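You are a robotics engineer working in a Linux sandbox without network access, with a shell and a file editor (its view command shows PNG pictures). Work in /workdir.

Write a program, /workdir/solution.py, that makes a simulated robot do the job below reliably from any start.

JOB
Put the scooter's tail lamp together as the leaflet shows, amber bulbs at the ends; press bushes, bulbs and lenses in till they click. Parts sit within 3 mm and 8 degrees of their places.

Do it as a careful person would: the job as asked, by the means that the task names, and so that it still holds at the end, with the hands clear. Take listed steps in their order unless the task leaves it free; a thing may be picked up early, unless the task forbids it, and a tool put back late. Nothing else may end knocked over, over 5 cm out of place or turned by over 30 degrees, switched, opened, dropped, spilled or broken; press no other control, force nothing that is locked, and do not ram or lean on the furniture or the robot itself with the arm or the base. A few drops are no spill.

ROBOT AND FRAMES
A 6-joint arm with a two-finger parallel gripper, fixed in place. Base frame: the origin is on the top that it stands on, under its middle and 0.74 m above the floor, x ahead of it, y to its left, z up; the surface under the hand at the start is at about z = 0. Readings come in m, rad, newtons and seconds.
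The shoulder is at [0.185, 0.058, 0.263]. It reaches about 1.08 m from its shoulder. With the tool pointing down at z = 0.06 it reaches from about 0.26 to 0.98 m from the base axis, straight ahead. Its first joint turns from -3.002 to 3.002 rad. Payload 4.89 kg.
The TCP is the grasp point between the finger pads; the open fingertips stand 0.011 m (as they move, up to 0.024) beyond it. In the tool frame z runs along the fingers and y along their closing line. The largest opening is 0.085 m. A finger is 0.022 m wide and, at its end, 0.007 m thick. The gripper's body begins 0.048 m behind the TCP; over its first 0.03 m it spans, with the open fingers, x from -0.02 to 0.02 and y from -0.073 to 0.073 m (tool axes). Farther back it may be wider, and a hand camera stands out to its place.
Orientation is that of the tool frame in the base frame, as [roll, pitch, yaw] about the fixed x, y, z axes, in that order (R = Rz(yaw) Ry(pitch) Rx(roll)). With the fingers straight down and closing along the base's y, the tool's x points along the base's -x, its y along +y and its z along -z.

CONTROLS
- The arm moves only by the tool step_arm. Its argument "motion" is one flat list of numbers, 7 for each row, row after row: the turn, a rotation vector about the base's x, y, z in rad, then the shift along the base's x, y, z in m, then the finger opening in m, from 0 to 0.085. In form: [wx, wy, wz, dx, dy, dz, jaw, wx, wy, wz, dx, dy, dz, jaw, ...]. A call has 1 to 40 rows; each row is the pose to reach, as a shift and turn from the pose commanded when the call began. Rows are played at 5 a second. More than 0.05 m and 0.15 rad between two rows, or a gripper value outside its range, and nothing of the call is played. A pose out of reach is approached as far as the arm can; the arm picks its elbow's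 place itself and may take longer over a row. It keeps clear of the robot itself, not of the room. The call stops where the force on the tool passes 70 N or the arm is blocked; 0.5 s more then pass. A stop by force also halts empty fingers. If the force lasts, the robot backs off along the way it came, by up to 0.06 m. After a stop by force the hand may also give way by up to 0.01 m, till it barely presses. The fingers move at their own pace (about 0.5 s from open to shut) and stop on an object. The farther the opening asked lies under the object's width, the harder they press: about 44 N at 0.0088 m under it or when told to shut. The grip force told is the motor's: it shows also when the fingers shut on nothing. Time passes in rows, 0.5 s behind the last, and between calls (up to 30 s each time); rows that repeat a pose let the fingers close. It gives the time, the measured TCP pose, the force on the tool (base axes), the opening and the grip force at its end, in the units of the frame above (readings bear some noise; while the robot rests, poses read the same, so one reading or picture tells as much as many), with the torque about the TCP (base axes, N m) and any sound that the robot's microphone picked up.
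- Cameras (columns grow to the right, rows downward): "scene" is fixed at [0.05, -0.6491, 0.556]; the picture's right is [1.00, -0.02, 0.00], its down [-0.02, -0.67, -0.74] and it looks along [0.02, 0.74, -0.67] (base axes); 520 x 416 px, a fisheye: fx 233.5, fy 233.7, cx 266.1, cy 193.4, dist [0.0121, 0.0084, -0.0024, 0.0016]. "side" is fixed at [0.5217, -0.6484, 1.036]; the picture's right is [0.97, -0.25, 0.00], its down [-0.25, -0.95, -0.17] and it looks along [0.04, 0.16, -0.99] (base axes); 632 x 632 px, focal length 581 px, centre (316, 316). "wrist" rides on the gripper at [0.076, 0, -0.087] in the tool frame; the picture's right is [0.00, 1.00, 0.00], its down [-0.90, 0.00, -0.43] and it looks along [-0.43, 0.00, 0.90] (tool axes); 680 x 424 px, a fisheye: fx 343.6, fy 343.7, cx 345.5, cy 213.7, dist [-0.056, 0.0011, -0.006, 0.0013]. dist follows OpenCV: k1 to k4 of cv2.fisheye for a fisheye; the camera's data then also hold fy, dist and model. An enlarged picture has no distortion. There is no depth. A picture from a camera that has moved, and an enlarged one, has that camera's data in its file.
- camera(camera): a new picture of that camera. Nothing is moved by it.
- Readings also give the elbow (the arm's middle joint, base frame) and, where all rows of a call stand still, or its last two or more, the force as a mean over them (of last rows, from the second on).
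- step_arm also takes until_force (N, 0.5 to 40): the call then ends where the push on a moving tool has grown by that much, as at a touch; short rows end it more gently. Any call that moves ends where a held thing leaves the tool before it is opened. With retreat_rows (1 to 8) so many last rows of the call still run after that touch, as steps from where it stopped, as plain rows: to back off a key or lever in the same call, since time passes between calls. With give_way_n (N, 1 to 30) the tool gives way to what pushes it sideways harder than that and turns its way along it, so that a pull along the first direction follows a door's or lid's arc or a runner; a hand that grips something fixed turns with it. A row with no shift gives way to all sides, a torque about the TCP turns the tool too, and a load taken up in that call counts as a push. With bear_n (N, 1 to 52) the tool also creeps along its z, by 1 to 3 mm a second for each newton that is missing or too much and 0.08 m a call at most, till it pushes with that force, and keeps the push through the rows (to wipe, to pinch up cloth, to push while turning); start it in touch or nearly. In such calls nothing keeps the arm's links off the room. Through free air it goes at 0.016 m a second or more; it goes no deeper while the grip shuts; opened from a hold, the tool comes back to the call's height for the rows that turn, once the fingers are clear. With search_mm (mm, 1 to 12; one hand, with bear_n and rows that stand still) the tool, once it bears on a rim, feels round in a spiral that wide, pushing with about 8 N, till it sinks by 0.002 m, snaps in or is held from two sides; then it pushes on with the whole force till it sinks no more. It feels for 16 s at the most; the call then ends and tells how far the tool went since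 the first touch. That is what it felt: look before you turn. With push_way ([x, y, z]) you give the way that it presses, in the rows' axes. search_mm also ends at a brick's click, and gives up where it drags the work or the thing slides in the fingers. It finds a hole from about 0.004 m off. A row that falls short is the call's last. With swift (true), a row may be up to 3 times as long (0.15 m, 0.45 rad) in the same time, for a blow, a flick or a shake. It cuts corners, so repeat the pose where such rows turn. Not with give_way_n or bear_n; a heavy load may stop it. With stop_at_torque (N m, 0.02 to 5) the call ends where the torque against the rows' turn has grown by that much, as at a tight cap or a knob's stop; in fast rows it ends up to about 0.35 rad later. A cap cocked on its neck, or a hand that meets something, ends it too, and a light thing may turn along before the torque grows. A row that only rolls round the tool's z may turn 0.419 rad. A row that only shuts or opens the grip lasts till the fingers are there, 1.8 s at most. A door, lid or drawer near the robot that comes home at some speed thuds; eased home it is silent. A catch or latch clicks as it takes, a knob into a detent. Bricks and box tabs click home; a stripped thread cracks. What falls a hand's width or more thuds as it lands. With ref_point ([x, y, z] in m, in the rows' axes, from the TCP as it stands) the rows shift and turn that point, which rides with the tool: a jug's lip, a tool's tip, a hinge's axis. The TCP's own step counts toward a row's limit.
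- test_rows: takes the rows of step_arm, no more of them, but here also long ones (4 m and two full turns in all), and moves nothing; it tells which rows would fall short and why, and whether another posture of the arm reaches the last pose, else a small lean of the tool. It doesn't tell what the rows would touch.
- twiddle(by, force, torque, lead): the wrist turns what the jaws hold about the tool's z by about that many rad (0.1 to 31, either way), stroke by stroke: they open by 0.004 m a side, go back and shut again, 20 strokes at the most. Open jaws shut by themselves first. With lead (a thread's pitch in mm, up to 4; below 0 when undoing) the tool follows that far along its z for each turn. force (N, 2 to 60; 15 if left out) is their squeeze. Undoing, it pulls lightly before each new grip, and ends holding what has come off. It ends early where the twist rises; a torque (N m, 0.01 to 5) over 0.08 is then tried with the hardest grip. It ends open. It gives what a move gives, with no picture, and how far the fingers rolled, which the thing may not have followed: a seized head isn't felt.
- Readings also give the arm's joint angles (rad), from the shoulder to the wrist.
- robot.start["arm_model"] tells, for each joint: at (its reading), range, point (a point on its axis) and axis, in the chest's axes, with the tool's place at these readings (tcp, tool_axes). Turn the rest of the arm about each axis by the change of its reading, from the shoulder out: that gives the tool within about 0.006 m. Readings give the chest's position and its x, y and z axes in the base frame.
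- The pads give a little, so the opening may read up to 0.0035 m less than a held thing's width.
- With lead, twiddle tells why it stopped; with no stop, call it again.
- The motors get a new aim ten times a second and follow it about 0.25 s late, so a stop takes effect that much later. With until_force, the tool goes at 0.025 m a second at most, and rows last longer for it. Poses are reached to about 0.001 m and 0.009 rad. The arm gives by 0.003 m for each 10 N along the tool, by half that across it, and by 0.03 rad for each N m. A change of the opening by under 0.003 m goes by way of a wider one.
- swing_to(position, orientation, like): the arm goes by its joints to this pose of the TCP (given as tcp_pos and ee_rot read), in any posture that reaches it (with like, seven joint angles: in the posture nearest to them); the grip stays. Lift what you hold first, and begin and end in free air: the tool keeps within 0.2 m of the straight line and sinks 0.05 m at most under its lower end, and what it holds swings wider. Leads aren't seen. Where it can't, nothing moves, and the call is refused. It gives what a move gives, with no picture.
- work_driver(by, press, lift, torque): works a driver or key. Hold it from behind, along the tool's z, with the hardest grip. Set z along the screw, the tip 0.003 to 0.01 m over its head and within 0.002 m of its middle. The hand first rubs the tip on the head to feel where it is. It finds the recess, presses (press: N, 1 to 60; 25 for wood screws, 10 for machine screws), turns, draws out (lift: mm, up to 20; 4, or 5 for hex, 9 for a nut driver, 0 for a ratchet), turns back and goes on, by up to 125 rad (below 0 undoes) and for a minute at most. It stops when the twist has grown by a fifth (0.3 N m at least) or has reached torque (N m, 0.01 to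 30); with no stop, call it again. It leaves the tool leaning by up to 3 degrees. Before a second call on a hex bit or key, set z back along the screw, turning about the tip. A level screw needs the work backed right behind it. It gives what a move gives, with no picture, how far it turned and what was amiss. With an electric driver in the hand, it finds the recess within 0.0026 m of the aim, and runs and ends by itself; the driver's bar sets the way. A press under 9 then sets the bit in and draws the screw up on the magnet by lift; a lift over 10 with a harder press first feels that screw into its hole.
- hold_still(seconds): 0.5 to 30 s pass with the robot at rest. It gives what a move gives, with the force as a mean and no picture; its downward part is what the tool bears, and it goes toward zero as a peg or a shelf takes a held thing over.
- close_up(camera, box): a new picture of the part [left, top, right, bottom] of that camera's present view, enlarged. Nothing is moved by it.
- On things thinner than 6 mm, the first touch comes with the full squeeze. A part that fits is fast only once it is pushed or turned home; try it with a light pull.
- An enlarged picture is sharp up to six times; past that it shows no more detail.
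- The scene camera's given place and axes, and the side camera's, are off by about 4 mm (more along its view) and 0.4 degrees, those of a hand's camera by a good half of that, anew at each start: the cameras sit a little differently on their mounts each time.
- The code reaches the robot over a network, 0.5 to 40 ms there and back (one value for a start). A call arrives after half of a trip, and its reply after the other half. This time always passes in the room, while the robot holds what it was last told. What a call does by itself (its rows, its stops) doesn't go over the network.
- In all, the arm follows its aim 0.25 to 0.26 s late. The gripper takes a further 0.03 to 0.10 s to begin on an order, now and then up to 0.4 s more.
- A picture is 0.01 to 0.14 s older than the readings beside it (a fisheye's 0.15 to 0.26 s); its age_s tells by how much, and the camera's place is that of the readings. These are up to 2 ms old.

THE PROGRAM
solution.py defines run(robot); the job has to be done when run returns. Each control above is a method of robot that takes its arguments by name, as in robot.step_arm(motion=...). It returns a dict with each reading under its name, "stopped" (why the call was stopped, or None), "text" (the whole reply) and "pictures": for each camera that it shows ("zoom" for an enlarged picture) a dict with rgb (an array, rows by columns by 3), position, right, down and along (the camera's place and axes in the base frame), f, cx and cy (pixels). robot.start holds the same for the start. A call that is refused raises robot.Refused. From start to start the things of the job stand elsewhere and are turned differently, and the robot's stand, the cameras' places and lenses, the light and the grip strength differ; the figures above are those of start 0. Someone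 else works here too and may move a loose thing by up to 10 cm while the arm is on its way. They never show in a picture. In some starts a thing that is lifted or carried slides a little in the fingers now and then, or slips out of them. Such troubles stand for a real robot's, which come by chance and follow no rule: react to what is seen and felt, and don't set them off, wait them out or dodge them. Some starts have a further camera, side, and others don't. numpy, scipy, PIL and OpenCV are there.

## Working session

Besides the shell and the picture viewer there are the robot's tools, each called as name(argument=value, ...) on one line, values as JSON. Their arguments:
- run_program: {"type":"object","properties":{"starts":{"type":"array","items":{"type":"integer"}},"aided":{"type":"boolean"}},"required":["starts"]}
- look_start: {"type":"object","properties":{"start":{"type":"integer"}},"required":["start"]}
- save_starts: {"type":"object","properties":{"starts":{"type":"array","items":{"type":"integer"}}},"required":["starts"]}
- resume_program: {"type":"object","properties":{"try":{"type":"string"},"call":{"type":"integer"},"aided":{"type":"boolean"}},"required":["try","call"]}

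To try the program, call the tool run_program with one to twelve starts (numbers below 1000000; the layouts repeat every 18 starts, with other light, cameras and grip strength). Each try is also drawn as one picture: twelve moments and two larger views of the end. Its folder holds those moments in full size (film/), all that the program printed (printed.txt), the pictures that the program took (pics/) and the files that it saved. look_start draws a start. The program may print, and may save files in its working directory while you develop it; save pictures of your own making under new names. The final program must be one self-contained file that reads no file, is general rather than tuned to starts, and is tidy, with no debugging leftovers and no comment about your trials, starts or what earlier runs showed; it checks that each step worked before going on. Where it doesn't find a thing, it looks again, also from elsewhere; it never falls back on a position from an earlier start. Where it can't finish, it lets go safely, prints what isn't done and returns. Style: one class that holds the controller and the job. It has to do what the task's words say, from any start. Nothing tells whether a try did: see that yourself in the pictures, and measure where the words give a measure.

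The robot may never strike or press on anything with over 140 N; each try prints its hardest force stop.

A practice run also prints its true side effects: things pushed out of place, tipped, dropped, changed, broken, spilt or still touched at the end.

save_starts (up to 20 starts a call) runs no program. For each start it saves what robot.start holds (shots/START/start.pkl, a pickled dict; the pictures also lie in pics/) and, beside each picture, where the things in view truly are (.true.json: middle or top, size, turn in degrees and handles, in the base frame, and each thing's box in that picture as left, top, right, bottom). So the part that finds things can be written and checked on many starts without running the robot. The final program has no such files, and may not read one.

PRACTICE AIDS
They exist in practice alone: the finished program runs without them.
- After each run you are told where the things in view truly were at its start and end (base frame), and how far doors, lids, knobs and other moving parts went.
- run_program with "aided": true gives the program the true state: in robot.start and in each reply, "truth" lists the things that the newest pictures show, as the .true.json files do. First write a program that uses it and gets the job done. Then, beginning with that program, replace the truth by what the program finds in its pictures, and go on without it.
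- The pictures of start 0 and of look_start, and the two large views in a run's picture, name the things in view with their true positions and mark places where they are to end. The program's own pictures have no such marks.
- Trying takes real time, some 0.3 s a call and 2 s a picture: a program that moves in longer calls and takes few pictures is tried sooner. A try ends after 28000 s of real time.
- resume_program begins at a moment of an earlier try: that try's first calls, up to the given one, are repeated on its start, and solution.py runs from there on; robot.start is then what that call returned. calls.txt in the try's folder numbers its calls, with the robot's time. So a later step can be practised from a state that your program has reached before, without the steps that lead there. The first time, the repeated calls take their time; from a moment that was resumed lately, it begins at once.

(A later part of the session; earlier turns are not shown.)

```bash
cd /workdir && cat src/20_camera.py src/30_lamp.py; cat dev/debug.py dev/drop2.py dev/res.sh dev/off.py dev/tr.sh
```

```text
# ---------------------------------------------------------------- pictures
# A view is a picture with its camera: position, axes (rows right, down, along), f and centre.

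def project(view, points):
    local = (points - view.position) @ view.axes.T
    if view.dist is None:
        scale = 1 / np.maximum(local[..., 2], 1e-3)
    else:
        radius = np.hypot(local[..., 0], local[..., 1]) + 1e-12
        angle = np.arctan2(radius, local[..., 2])
        bent = np.minimum(angle, 1.3) ** 2
        scale = angle * np.polyval([*view.dist[::-1], 1.0], bent) / radius
    return local[..., :2] * scale[..., None] * view.f + view.centre


def remounted(view, error):
    """The view with its camera shifted and turned, both along the camera's own axes."""
    return changed(view, position=view.position + error[:3] @ view.axes, axes=turn(error[3:6]).T @ view.axes)


def sample(image, pixels, outside=None):
    """Bilinear values of an image at an array of pixel positions."""
    grid = (pixels - 0.5).astype(np.float32).reshape(-1, pixels.shape[-2], 2)
    border = cv2.BORDER_REPLICATE if outside is None else cv2.BORDER_CONSTANT
    values = cv2.remap(image, grid, None, cv2.INTER_LINEAR, borderMode=border, borderValue=outside or 0)
    return values.reshape(*pixels.shape[:-1], *image.shape[2:])


def plane(low, high, cell, z):
    """Middles of the cells of a level grid, as rows (y) by columns (x) by 3."""
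    x, y = np.meshgrid(*(np.arange(a + cell / 2, b, cell) for a, b in zip(low, high)))
    return np.stack([x, y, np.full_like(x, z)], -1)


def blur(image, sigma):
    return cv2.GaussianBlur(image, (0, 0), sigma)


def disc(radius):
    return cv2.getStructuringElement(cv2.MORPH_ELLIPSE, (2 * int(radius) + 1,) * 2)


def peaks(score, spacing, least):
    """Rows and columns of the local maxima above `least`, best first."""
    rows, columns = np.nonzero((score >= cv2.dilate(score, np.ones((spacing, spacing), np.uint8))) & (score > least))
    order = np.argsort(-score[rows, columns])
    return rows[order], columns[order]


def find_edges(image, pixels, normals, reach, ridge=None):
    """Near each pixel, the spot along its normal where the image falls most steeply (or, given a
    ridge's half width in pixels, where a bright line lies). Gives the spots and their contrasts."""
    flank, half = 10, round(4 * (ridge or 0))
    if ridge:
        side = np.full(flank, -0.5 / flank)
        kernel = np.r_[side, np.full(2 * half + 1, 1 / (2 * half + 1)), side]
    else:
        kernel = np.r_[np.ones(flank), 0, -np.ones(flank)] / flank
    count = int(4 * reach) + 1 + half + flank
    offsets = np.arange(-count, count + 1) / 4
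    contrast = cv2.filter2D(sample(image, pixels[:, None] + offsets[:, None] * normals[:, None]), -1, kernel[None])
    is_peak = contrast >= cv2.dilate(contrast, np.ones((1, 3), np.uint8))
    rated = np.where(is_peak & (abs(offsets) <= reach), contrast * np.exp(-0.5 * (offsets / reach) ** 2), 0)
    best, rows = rated.argmax(1), np.arange(len(pixels))
    found = rated[rows, best] > 0
    return pixels + (offsets[best] * found)[:, None] * normals, contrast[rows, best] * found


# ---------------------------------------------------------------- finding the lamp

def brassiness(view):
    return (view.rgb[..., 0] + view.rgb[..., 1]) / 2 - view.rgb[..., 2]


def socket_rings(view, low, high, cell):
    """Places in the plane of the sockets' rims where a brass ring stands out from black, with their scores."""
    grid = plane(low, high, cell, SOCKET_TOP)
    pixels = project(view, grid)
    brass = sample(brassiness(view) / (view.rgb.mean(-1) + 60), pixels, outside=0.0)
    size = int(0.014 / cell)
    radius = np.hypot(*np.mgrid[-size:size + 1, -size:size + 1]) * cell
    rim = (abs(radius - 0.006) < 0.0013).astype(np.float32)
    around = (abs(radius - 0.0115) < 0.002).astype(np.float32)
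    bore = (radius < 0.003).astype(np.float32)
    score = cv2.filter2D(brass, -1, rim / rim.sum() - 0.75 * around / around.sum() - 0.25 * bore / bore.sum())
    rows, columns = peaks(score, int(0.02 / cell) | 1, 0.08)
    return grid[rows, columns][:80], score[rows, columns][:80]


def lamp_candidates(view, low, high, cell):
    """Rows of four rings spaced like the sockets in a black housing, as (score, middle, yaw), best first."""
    rings, scores = socket_rings(view, low, high, cell)
    light = view.rgb.mean(-1)
    floor = np.array([[x, y, SOCKET_TOP] for x in (-0.097, -0.065, -0.035, 0, 0.035, 0.065, 0.097)
                      for y in (-0.016, 0.016)])
    found = []
    for i, j in itertools.combinations(range(len(rings)), 2):
        span = rings[j] - rings[i]
        if abs(norm(span) - 2 * SOCKETS[-1]) > 14 * cell:
            continue
        middle, yaw = (rings[i] + rings[j]) / 2, np.arctan2(span[1], span[0])
        misses = np.array([norm(rings - middle - x * unit(span)) for x in SOCKETS])
        darkness = np.median(sample(light, project(view, floor @ about_z(yaw).T + middle * [1, 1, 0])))
        if misses.min(1).max() < 9 * cell and darkness < 0.75 * np.median(light[light > 15]):
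            found.append((scores[misses.argmin(1)].min(), middle * [1, 1, 0], yaw))
    return sorted(found, key=lambda candidate: -candidate[0])


def facing_lugs(view, middle, yaw):
    """Of the two ways along the lamp, the one that has the black lugs on its left."""
    spots = np.concatenate([ring(0.008, LUG_TOP, 12) + [x, LUG_Y, 0] for x in LUGS])

    def brightness(angle):
        return sample(view.rgb[..., 0].copy(), project(view, spots @ about_z(angle).T + middle)).mean()

    return min((yaw, wrap(yaw + np.pi)), key=brightness)


def calibrate(views, middle, yaw):
    """Fits the lamp's place and the camera's mounting error to the sockets' rims in several views.
    Gives the middle, the yaw, the error and the remaining misfit in pixels."""
    centres = np.array([[x, 0, SOCKET_TOP] for x in SOCKETS])
    spread = np.array([0.003] * 3 + [0.005] * 3 + [1, 1, 0.002, 1])
    state = np.r_[np.zeros(6), middle, yaw]
    prior = state.copy()

    def pixels(view, x, points):
        return project(remounted(view, x), points @ about_z(x[9]).T + x[6:9])

    def solve(misfits):
        return least_squares(lambda x: np.r_[misfits(x), 0.3 * (x - prior) / spread], state,
                             x_scale=0.001, loss="soft_l1", f_scale=0.5).x

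    seen = []
    for view in views:
        rings, _ = socket_rings(view, middle[:2] - 0.11, middle[:2] + 0.11, 0.0005)
        for centre in centres:
            misses = norm(rings - about_z(yaw) @ centre - middle)
            if len(rings) and misses.min() < 0.012:
                seen.append((view, centre, project(view, rings[misses.argmin()])))
    if len(seen) < 10:
        return middle, yaw, np.zeros(6), np.inf
    state = solve(lambda x: np.concatenate([pixels(view, x, centre) - pixel for view, centre, pixel in seen]))

    rims = [(centre + ring(radius, 0), way * ring(1, 0)) for centre in centres
            for radius, way in ((SOCKET_BORE / 2, -1), (SOCKET_WIDTH / 2, 1))]
    points, outward = (np.concatenate(column) for column in zip(*rims))
    images = [np.log(blur(view.rgb[..., :2].mean(-1), 0.7) + 30) for view in views]
    for reach in (3.0, 2.0, 2.0):
        edges = []
        for view, image in zip(views, images):
            at = pixels(view, state, points)
            along = unit(pixels(view, state, points + 1e-4 * np.cross(outward, UP)) - at)
            normals = along[:, ::-1] * [1, -1]
            normals *= np.sign(((pixels(view, state, points + 1e-4 * outward) - at) * normals).sum(1))[:, None]
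            spots, contrast = find_edges(image, at, normals, reach)
            edges.append((view, spots, normals * np.clip(contrast / 0.25, 0, 1)[:, None]))

        def misfits(x):
            return np.concatenate([((pixels(view, x, points) - spots) * normals).sum(1)
                                   for view, spots, normals in edges])

        state = solve(misfits)
    return state[6:9], state[9], state[:6], np.median(abs(misfits(state)))




import pickle, time, traceback, gzip
NAMES = dict(zip(["blue mounting bush","square reflector","long reflector","amber flasher bulb","clear stop bulb","square grey seal","long grey seal","amber lens","red lens"], KINDS))
np.set_printoptions(suppress=True, linewidth=200)
class Debugged(LampAssembler):
    log = []; count = 0
    def debug_picture(self, reply, name, view):
        view.n = len(self.log); view.truth = [dict(t, p=(np.array(t['centre']) - self.origin) @ self.frame) for t in reply.get("truth") or []]
        self.log.append(dict(tag=name, picture={k: v for k, v in reply["pictures"][name].items() if k != "rgb"}, truth=reply.get("truth"), tcp=self.reply["tcp_pos"], rot=self.reply["ee_rot"], jaw=self.reply["opening"],
                             held=self.held and (self.held.kind.name, self.held.position, self.held.axes)))
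    def vs_truth(self, part, view):
        ts = [t for t in view.truth if NAMES.get(t['name']) is part.kind]
        if not ts: return ''
        t = min(ts, key=lambda t: np.linalg.norm(t['p'] - middle_of(part)))
        return 'err %s tilt %s' % (((middle_of(part) - t['p']) * 1e3).round(1), t['tilt'])
    def debug_part(self, what, part, views, before=None):
        if part is None: print('  ', what, 'NONE', [v.n for v in views], [((t['p'] * 1e3).round().tolist(), t['tilt']) for t in views[0].truth if NAMES.get(t['name']) is self.kind_now]); return
        print('  ', what, [v.n for v in views], (middle_of(part) * 1e3).round(1), 'z', part.axes[:, 2].round(2), np.round(part.scores, 2),
              'moved %s' % ((middle_of(part) - middle_of(before)) * 1e3).round(1) if before else '', self.vs_truth(part, views[-1]))
    def debug_held(self, view, expected, *fits):
        T = tool_axes(self.pose)
        print('   inhand', view.n, *['| %.2f %s %s' % (f.score, ((middle_of(f) - middle_of(expected)) @ T * 1e3).round(1), np.degrees(turn_between(expected.axes, f.axes) @ T).round(1)) for f in fits], self.vs_truth(expected, view))
    def debug_move(self, options):
        self.count += 1; stopped = self.reply['stopped']
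        if self.reply.get('heard', 'snap') != 'snap' or (stopped and not options): print('     [%.0f s]' % self.reply['clock'], self.reply.get('heard', ''), (stopped or '')[:60], self.reply['opening'])
    def fit_one(self, kind, seat):
        self.checkpoint(); self.kind_now = kind
        super().fit_one(kind, seat)
    def checkpoint(self):
        state = {k: v for k, v in vars(self).items() if k not in ('robot', 'reply', 'layers', 'bench', 'count', 'kind_now')}
        pickle.dump((state, KINDS), gzip.open('state_%d.pkl.gz' % self.robot.calls, 'wb', compresslevel=1))
        print('   (call %d)' % self.robot.calls)

class Counting:
    def __init__(self, robot, calls=0): self.inner, self.calls, self.start, self.Refused = robot, calls, robot.start, robot.Refused
    def __getattr__(self, name):
        def call(**k):
            self.calls += 1
            return getattr(self.inner, name)(**k)
        return call

def restored(robot, run, call):
    state, kinds = pickle.load(gzip.open('/workdir/runs/%s/state_%d.pkl.gz' % (run, call)))
    job = Debugged.__new__(Debugged); vars(job).update(state); job.robot = Counting(robot, call)
    for part in job.loose + job.seated: part.kind = KINDS[[k.name for k in kinds].index(part.kind.name)]
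    job.failed_grasps = []; job.dropped_at = vars(job).get("dropped_at"); job.read(robot.start); job.bench = job.layers = None; job.rechart()
    return job

def make(robot): return Debugged(Counting(robot))
def go(job): job.work()

def run(robot):
    job = make(robot)
    try:
        go(job)
    except Exception:
        traceback.print_exc(limit=-3, file=__import__('sys').stdout)
    pickle.dump(dict(log=job.log, middle=job.origin, yaw=np.arctan2(job.frame[1, 0], job.frame[0, 0]), error=job.mount_error, tint=job.tint,
                     heights=job.bench and job.bench.heights.astype(np.float16)), open('log.pkl', 'wb'))

import random, inspect
class Dropping(Debugged):
    chance, families = 1.0, ('reflector', 'seal', 'lens')
    def fit_one(self, kind, seat):
        self.dice = random.Random(hash((round(float(self.origin[0]), 3), round(float(self.origin[1]), 3), len(self.seated), KINDS.index(kind), SEED)))
        self.to_drop = kind.family in self.families and self.dice.random() < self.chance
        try: super().fit_one(kind, seat)
        except Setback as s:
            print('  GAVE UP', s); self.withdraw()
            if kind.family != 'lens' and self.dice.random() < 0: raise
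    def play(self, poses, **options):
        if self.held and self.to_drop and inspect.stack()[1].function == 'travel' and inspect.stack()[2].function == 'put_in':
            self.to_drop = False
            poses = steps_through(np.vstack([self.pose, poses]), 0.02, 0.135)
            near = [i for i, p in enumerate(poses) if 0.015 < max(abs(p[0]) - 0.083, abs(p[1])) < 0.075]
            k = self.dice.choice(near) if near else self.dice.randrange(len(poses))
            poses = poses[:k + 1]
            super().play(np.vstack([poses, poses[-1:]]))
            jaw = self.jaw; self.jaw = min(jaw + 0.016, WIDEST); self.stay(3); self.jaw = jaw; self.stay(3)
            print('  DROPPED', self.held.kind.name, 'at', (carried_at(self.pose, self.held).position * 1e3).round(), self.reply['opening'])
            return 'dropped'
        return super().play(poses, **options)
SEED = 1
def make(robot): return Dropping(Counting(robot))
#!/bin/bash
# dev/res.sh RUN STATE CALL NTASKS [python line]
cat > /workdir/tmp/res.py <<F

def make(robot):
    job = restored(robot, '$1', $2); job.robot.calls = $3; job.log = []
    ${5:-pass}
    return job
def go(job):
    try:
        for kind, seat in [(kind, seat) for kind in KINDS for seat in kind.seats][len(job.seated):][:$4]:
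            print("==", kind.name, seat[0], job.reply["clock"]); job.fit_one(kind, seat)
    except Setback as s: print("Stopped", s)
    job.withdraw()
F
/workdir/dev/build.sh debug tmp/res.py
# offline: a restored job with a fake robot
import sys,pickle; sys.path.insert(0,'dev')
src=''.join(open(f).read() for f in sorted(__import__('glob').glob('src/*.py')))+open('dev/debug.py').read()
exec(compile(src,'src','exec'))
class Fake:
    Refused=KeyError
    def __init__(s,start): s.start=pickle.load(open('shots/%d/start.pkl'%start,'rb'))
    def test_rows(s,**k): return {'text':''}
def offline(run,call):
    job=restored(Fake(int(run.split('start')[1])%18),run,call); job.failed_grasps=[]
    job.pose=np.array([0,-.1,.2,job.pose[3],0,0]); return job
def stood(kind,xy,axes,z=0):
    p=Record(kind=kind,position=np.zeros(3),axes=axes,score=1); p.position=np.r_[xy,0]-middle_of(p)*[1,1,0]+UP*(z-body_of(p)[:,2].min()); return p
def add_tones(v,t): vars(v).update(vars(with_tones(v,t))); return v
#!/bin/bash
# dev/tr.sh RUN : the notable lines of a run's traces
for d in /workdir/runs/$1_start*; do echo "### ${d##*/}"; grep -E 'FOUND \[\(|again|NONE|drag|pressed|nudged|falls short|CPU|pop|thud|DROPPED|Error|Stopped|File |blocked|force on|search [46]' $d/trace.txt | grep -v 'snap stopped' | cut -c1-${2:-130} | uniq -c | sed 's/^ *1 //' | head -${3:-14}; done
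```

```bash
cd /workdir && for c in 0/440 3/477 5/215 1/723 2/608 7/724 0/886 1/841 3/1004 5/939 6/866 7/1031; do s=${c%/*}; n=${c#*/}; echo "### $c"; grep -A22 "(call $n)" runs/039_start$s/trace.txt | grep -A9 DROPPED | cut -c1-170; done
```

```text
### 0/440
  DROPPED long reflector at [-107.  -33.   59.] 0.0425
long reflector: it slipped out of the fingers; trying again
   examined [125, 126] [-129.1  -56.2   16.2] z [-0.11 -0.15  0.98] [0.9  0.92]  err [-0.6  0.4  1. ] tilt 11
long reflector: there is no way to grip or move it; trying again
   examined [127, 128] [-129.1  -56.3   16.4] z [-0.11 -0.15  0.98] [0.89 0.91]  err [-0.6  0.3  1.1] tilt 11
long reflector: there is no way to grip or move it; trying again
   examined [129, 130] [-129.1  -56.2   16.3] z [-0.11 -0.15  0.98] [0.93 0.92]  err [-0.6  0.3  1. ] tilt 11
long reflector: there is no way to grip or move it; trying again
   examined [131, 132] [-129.2  -56.4   15.2] z [-0.11 -0.15  0.98] [0.99 0.99]  err [-0.6  0.2 -0.1] tilt 11
long reflector: there is no way to grip or move it; trying again
### 3/477
  DROPPED long reflector at [-121.  -49.   57.] 0.0418
long reflector: it slipped out of the fingers; trying again
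   examined [141, 142] [-133.6  -50.9   14.9] z [-0.15 -0.12  0.98] [0.98 0.99]  err [-0.1 -0.2  1.4] tilt 11
long reflector: there is no way to grip or move it; trying again
   examined [143, 144] [-133.8  -50.9   14.6] z [-0.15 -0.12  0.98] [0.98 0.98]  err [-0.3 -0.2  1.1] tilt 11
long reflector: there is no way to grip or move it; trying again
   examined [145, 146] [-133.6  -51.    15. ] z [-0.15 -0.12  0.98] [0.99 0.98]  err [-0.1 -0.3  1.5] tilt 11
long reflector: there is no way to grip or move it; trying again
   examined [147, 148] [-133.8  -50.9   14.9] z [-0.15 -0.12  0.98] [0.99 0.98]  err [-0.3 -0.3  1.5] tilt 11
long reflector: there is no way to grip or move it; trying again
### 5/215
  DROPPED square reflector at [-121.  -59.   58.] 0.0427
square reflector: it slipped out of the fingers; trying again
   examined [57, 58] [-125.   -72.3   12. ] z [-0. -0.  1.] [0.99 0.99]  err [-1.1  0.  -0.6] tilt 0
square reflector: there is no way to grip or move it; trying again
   examined [59, 60] [-124.8  -72.5   12. ] z [ 0. -0.  1.] [0.99 1.  ]  err [-0.9 -0.2 -0.6] tilt 0
square reflector: there is no way to grip or move it; trying again
   examined [61, 62] [-125.   -72.4   12.1] z [-0. -0.  1.] [0.99 0.99]  err [-1.1 -0.1 -0.5] tilt 0
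square reflector: there is no way to grip or move it; trying again
   examined [63, 64] [-125.1  -72.5   12.1] z [ 0. -0.  1.] [0.99 0.99]  err [-1.1 -0.1 -0.6] tilt 0
square reflector: there is no way to grip or move it; trying again
### 1/723
  DROPPED square seal at [-31.  35.  72.] 0.055
square seal: it slipped out of the fingers; trying again
   examined [161, 162] [ 3.8 68.1  7. ] z [-0.01  0.18  0.98] [0.98 0.94]  err [ 0.8 -0.  -0.4] tilt 11
square seal: there is no way to grip or move it; trying again
   examined [163, 164] [ 3.4 67.8  7.4] z [0.   0.19 0.98] [0.96 0.98]  err [ 0.5 -0.3  0. ] tilt 11
square seal: there is no way to grip or move it; trying again
   examined [165, 166] [ 3.7 68.   7.4] z [-0.    0.19  0.98] [0.96 0.99]  err [ 0.7 -0.1 -0. ] tilt 11
square seal: there is no way to grip or move it; trying again
   examined [167, 168] [ 3.7 68.   7.4] z [0.   0.19 0.98] [0.96 0.99]  err [ 0.8 -0.1 -0. ] tilt 11
square seal: there is no way to grip or move it; trying again
### 2/608
  DROPPED square seal at [ 8. 17. 75.] 0.0549
square seal: it slipped out of the fingers; trying again
   examined [113, 114] [ 7.  52.2 19.6] z [0.01 0.63 0.78] [0.98 0.98]  err [-0.2 -0.7  0.7] tilt 38
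  drag [0.007 0.052 0.076 0.    0.    0.   ] [0.02 0.   0.  ]
  down [  0.1  -0.3 -39.5] [0.7, 0.0, 0.8]
  drawn [ 19.8   0.  -46. ] [-1.0, -0.1, 4.0]
   examined [115, 116] [11.2 54.5 18.9] z [0.01 0.6  0.8 ] [0.99 0.99]  err [ 0.4 -0.6 -0.1] tilt 36
  drag [0.011 0.054 0.074 0.    0.    0.   ] [0.02 0.   0.  ]
  down [ -0.2   1.  -40. ] [0.5, 0.1, -0.2]
  drawn [ 19.5   0.5 -44.2] [-1.7, 1.1, 5.5]
### 7/724
  DROPPED square seal at [-142.   61.   74.] 0.055
square seal: it slipped out of the fingers; trying again
   examined [167, 168] [-143.5   64.4    4.6] z [-0.1   0.04  0.99] [1.   0.99]  err [ 0.8  0.8 -0.9] tilt 6
  grasp [-0.143  0.064  0.02  -0.369 -0.     0.   ] 0.072 1.97
   pregrasp [169] [-143.5   64.     4.6] z [-0.1   0.04  0.99] [0.99] moved [-0.1 -0.4  0. ] err [ 0.8  0.4 -0.9] tilt 6
square seal: a finger met something; trying again
   examined [170, 171] [-143.7   64.4    4.7] z [-0.1   0.04  0.99] [1.   0.99]  err [ 0.6  0.7 -0.9] tilt 6
  grasp [-0.144  0.064  0.02   2.771 -0.     0.   ] 0.072 2.25
   pregrasp [172] [-143.5   64.2    4.7] z [-0.1   0.04  0.99] [0.94] moved [ 0.2 -0.2  0. ] err [ 0.8  0.5 -0.9] tilt 6
square seal: a finger met something; trying again
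### 0/886
  DROPPED long seal at [-17.  64.  73.] 0.0556
long seal: it slipped out of the fingers; trying again
   examined [205, 206] [-6.8 89.3  9.3] z [ 0.01 -0.01  1.  ] [0.97 0.93]  
  drag [-0.007  0.089  0.048  0.     0.     0.   ] [0.02 0.   0.  ]
  down [  0.4  -0.  -23.7] [-0.1, -0.2, 1.2]
  drawn [ 20.5   0.6 -23.5] [0.0, 2.1, 7.1]
   examined [207, 208] [-6.7 89.2  8.9] z [ 0.01 -0.01  1.  ] [0.96 0.92]  
  drag [-0.007  0.089  0.047  0.     0.     0.   ] [0.02 0.   0.  ]
  down [  0.5  -0.7 -22.8] [0.4, -1.1, 1.0]
  drawn [ 20.3  -0.6 -22.8] [-1.4, 1.9, 3.6]
### 1/841
  DROPPED long seal at [-16.  50.  74.] 0.0551
long seal: it slipped out of the fingers; trying again
   examined [194, 195] [-21.3  67.4  22.1] z [0.13 0.52 0.85] [0.93 0.86]  err [-0.2 -0.7  0.8] tilt 31
  drag [-0.021  0.067  0.079  0.     0.     0.   ] [-0.019  0.005  0.   ]
  down [  0.7   0.4 -39.6] [0.0, -0.1, 0.0]
  drawn [-18.4   5.4 -46.3] [0.7, -1.7, 4.1]
   examined [196, 197] [-22.6  72.2  20.6] z [0.09 0.52 0.85] [0.9  0.86]  err [-0.1 -0.1  0.3] tilt 31
  drag [-0.023  0.072  0.076  0.     0.     0.   ] [-0.019  0.005  0.   ]
  down [  0.4  -0.4 -40.1] [0.3, 0.1, 1.3]
  drawn [-18.8   4.9 -44.5] [1.7, -1.6, 4.3]
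### 3/1004
  DROPPED long seal at [ 6. 38. 74.] 0.0555
long seal: it slipped out of the fingers; trying again
   examined [227, 228] [-1.2 96.2 10.2] z [-0.01 -0.02  1.  ] [0.93 0.88]  
  drag [0.003 0.094 0.051 5.76  0.25  0.   ] [-0.019 -0.005  0.   ]
  down [  1.3   0.8 -17.3] [-0.1, 0.0, 0.3]
  drawn [-16.5  -4.5 -17.5] [2.2, -1.1, 4.5]
   examined [229, 230] [-12.7  92.7   8.7] z [-0.01 -0.01  1.  ] [0.96 0.9 ]  
  drag [-0.013  0.093  0.047  5.76   0.     0.   ] [-0.019 -0.005  0.   ]
  down [  0.3   0.2 -15.7] [0.4, 0.0, 0.4]
  drawn [-18.3  -4.9 -15.9] [2.8, -1.6, 3.4]
### 5/939
  DROPPED long seal at [-9. 75. 76.] 0.055
long seal: it slipped out of the fingers; trying again
   examined [195, 196] [-1.7 69.  15.9] z [ 0.19 -0.05  0.98] [0.88 0.85]  err [-0.4 -0.5 -1.7] tilt 11
long seal: there is no way to grip or move it; trying again
   examined [197, 198] [-1.4 69.  16.1] z [ 0.19 -0.06  0.98] [0.91 0.9 ]  err [-0.1 -0.5 -1.5] tilt 11
long seal: there is no way to grip or move it; trying again
   examined [199, 200] [-1.3 68.8 15.6] z [ 0.19 -0.06  0.98] [0.91 0.91]  err [ 0.  -0.6 -2.1] tilt 11
  drag [-0.001  0.069  0.063  6.021  0.     0.   ] [ 0.019 -0.005  0.   ]
  down [  1.   -0.4 -32.8] [-0.4, 0.3, 0.9]
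  drawn [ 20.4  -6.1 -32.8] [-0.4, 1.5, 4.1]
### 6/866
  DROPPED long seal at [-18.  46.  74.] 0.055
long seal: it slipped out of the fingers; trying again
   examined [183, 184] [ 7.1 86.4  9.8] z [ 0.01 -0.02  1.  ] [0.96 0.93]  err [-0.5 -0.3 -0.2] tilt 177
long seal: there is no way to grip or move it; trying again
   examined [185, 186] [ 7.5 86.7  9.4] z [ 0.01 -0.01  1.  ] [0.97 0.92]  err [-0.1 -0.  -0.7] tilt 177
long seal: there is no way to grip or move it; trying again
   examined [187, 188] [ 7.4 86.6  9.1] z [ 0.01 -0.01  1.  ] [0.98 0.91]  err [-0.1 -0.2 -0.9] tilt 177
long seal: there is no way to grip or move it; trying again
   examined [189, 190] [ 7.4 86.7  9.4] z [ 0.01 -0.01  1.  ] [0.97 0.91]  err [-0.1 -0.1 -0.6] tilt 177
long seal: there is no way to grip or move it; trying again
### 7/1031
  DROPPED long seal at [-5. 16. 74.] 0.0552
long seal: it slipped out of the fingers; trying again
   examined NONE [215, 216] [([4.0, 30.0, 40.0], 41)]
   examined NONE [215, 217] [([4.0, 30.0, 40.0], 41)]
   examined [215, 218] [ 4.  28.9 39. ] z [-0.    0.64  0.77] [0.85 0.83]  err [ 0.3 -0.7 -0.5] tilt 41
long seal: there is no way to grip or move it; trying again
   examined [219, 220] [ 4.3 29.2 38.4] z [-0.    0.63  0.78] [0.88 0.83]  err [ 0.6 -0.4 -1.2] tilt 41
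long seal: there is no way to grip or move it; trying again
   examined [221, 222] [ 4.3 29.  39. ] z [0.   0.64 0.77] [0.89 0.85]  err [ 0.6 -0.6 -0.5] tilt 41
long seal: there is no way to grip or move it; trying again
```

```bash
cd /workdir && cat dev/t10.py; ls runs/039_start0 | head -30; python3 dev/t10.py 039_start0 125,205; cp tmp/a.png tmp/b.png; python3 dev/t10.py 039_start5 57,195
```

```text
import sys; sys.path.insert(0,'dev')
from t7 import *
r=sys.argv[1]; V,L=got(r); I=[]
for n in map(int,sys.argv[2].split(',')):
    v=V[n]; im=cv2.resize(v.rgb.astype(np.uint8),(300,300),interpolation=cv2.INTER_AREA); cv2.putText(im,str(n),(3,14),0,.5,(0,255,0),1); I.append(im)
save('tmp/a.png',grid(I,4))
calls.txt
film
film.png
log.pkl
pics
printed.txt
solution.py
state_1135.pkl.gz
state_128.pkl.gz
state_1797.pkl.gz
state_190.pkl.gz
state_2456.pkl.gz
state_440.pkl.gz
state_555.pkl.gz
state_582.pkl.gz
state_630.pkl.gz
state_655.pkl.gz
state_712.pkl.gz
state_73.pkl.gz
state_794.pkl.gz
state_886.pkl.gz
state_99.pkl.gz
trace.txt
```

View /workdir/tmp/b.png

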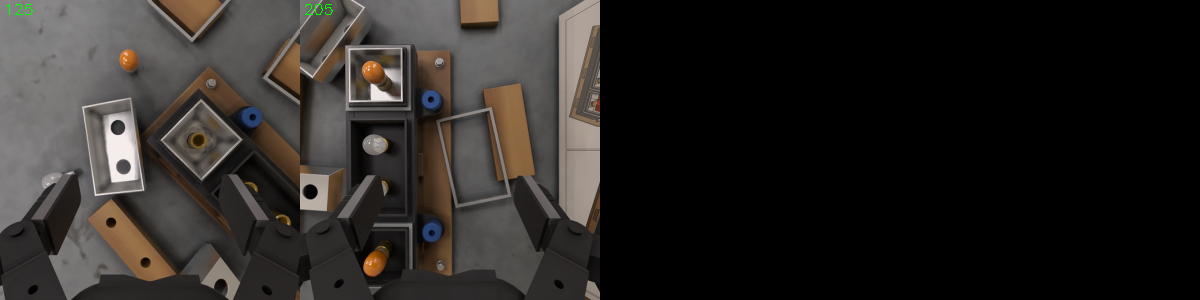

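View /workdir/tmp/a.png

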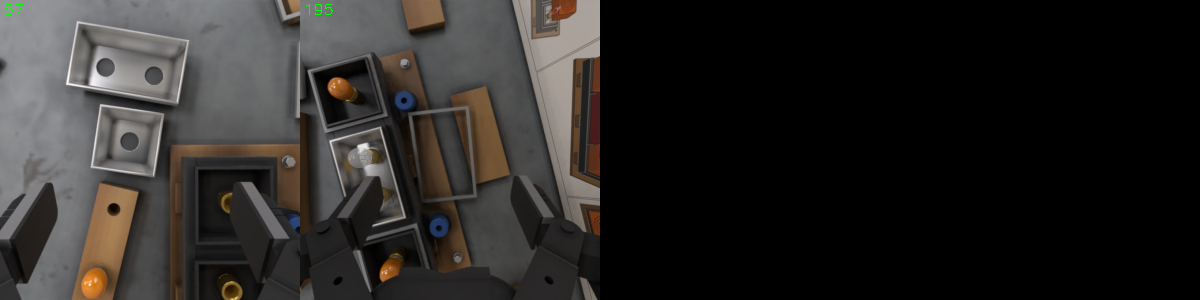

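```bash
cd /workdir && rm -rf tmp/src_pre_rim && cp -r src tmp/src_pre_rim && grep -h CPU runs/038_start*/trace.txt; python3 dev/t10.py 039_start7 167,168,169,215; grep -A60 "(call 724)" runs/039_start7/trace.txt | grep "grasp \[" | head -20
```

```text
CPU 86 s, 347 moves, 130 pictures ['336764', '261376']
CPU 53 s, 378 moves, 113 pictures ['351268', '272444']
CPU 55 s, 440 moves, 120 pictures ['347832', '269268']
CPU 57 s, 456 moves, 124 pictures ['347892', '269336']
CPU 63 s, 539 moves, 150 pictures ['347808', '269236']
CPU 56 s, 455 moves, 129 pictures ['351040', '272760']
CPU 57 s, 406 moves, 122 pictures ['336200', '262952']
CPU 57 s, 402 moves, 121 pictures ['346944', '271780']
CPU 53 s, 426 moves, 111 pictures ['336984', '261380']
  grasp [-0.254  0.09   0.025 -0.445 -0.     0.   ] 0.072 0.07
   pregrasp [166] [-253.6   90.    10.5] z [0. 0. 1.] [0.99] moved [ 0.4 -0.  -0. ] err [ 0.7  0.4 -1. ] tilt 0
  grasp [-0.143  0.064  0.02  -0.369 -0.     0.   ] 0.072 1.97
   pregrasp [169] [-143.5   64.     4.6] z [-0.1   0.04  0.99] [0.99] moved [-0.1 -0.4  0. ] err [ 0.8  0.4 -0.9] tilt 6
  grasp [-0.144  0.064  0.02   2.771 -0.     0.   ] 0.072 2.25
   pregrasp [172] [-143.5   64.2    4.7] z [-0.1   0.04  0.99] [0.94] moved [ 0.2 -0.2  0. ] err [ 0.8  0.5 -0.9] tilt 6
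  grasp [-0.143  0.064  0.02   2.773 -0.     0.   ] 0.072 4.99
   pregrasp [175] [-143.9   64.6    4.5] z [-0.09  0.04  0.99] [0.93] moved [-0.4  0.4  0. ] err [ 0.4  0.9 -1. ] tilt 6
  grasp [-0.143  0.064  0.02  -0.369 -0.     0.   ] 0.072 5.28
   pregrasp [178] [-143.4   64.1    4.5] z [-0.09  0.04  0.99] [0.99] moved [ 0.  -0.1  0. ] err [ 0.9  0.5 -1. ] tilt 6
  grasp [-0.144  0.064  0.02  -0.37  -0.     0.   ] 0.072 7.95
   pregrasp [181] [-143.8   64.2    4.7] z [-0.1   0.04  0.99] [0.98] moved [-0.2 -0.2 -0. ] err [ 0.5  0.6 -0.8] tilt 6
  grasp [-0.144  0.065  0.02   2.772 -0.     0.   ] 0.072 8.22
   pregrasp [184] [-143.6   64.2    4.8] z [-0.1   0.04  0.99] [0.92] moved [ 0.3 -0.4  0. ] err [ 0.7  0.6 -0.7] tilt 6
  grasp [-0.144  0.064  0.02   2.773 -0.     0.   ] 0.072 10.99
   pregrasp [187] [-143.7   64.3    4.5] z [-0.09  0.04  0.99] [0.95] moved [-0.1  0.3  0. ] err [ 0.6  0.7 -1. ] tilt 6
  grasp [-0.143  0.064  0.02  -0.369 -0.     0.   ] 0.072 11.27
   pregrasp [190] [-143.4   64.3    4.5] z [-0.1   0.04  0.99] [0.98] moved [0.1 0.3 0. ] err [ 0.9  0.7 -1. ] tilt 6
  grasp [-0.144  0.064  0.02  -0.37  -0.     0.   ] 0.072 13.96
   pregrasp [193] [-143.5   64.2    4.6] z [-0.1   0.04  0.99] [0.99] moved [ 0.1 -0.2  0. ] err [ 0.8  0.6 -0.9] tilt 6
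```

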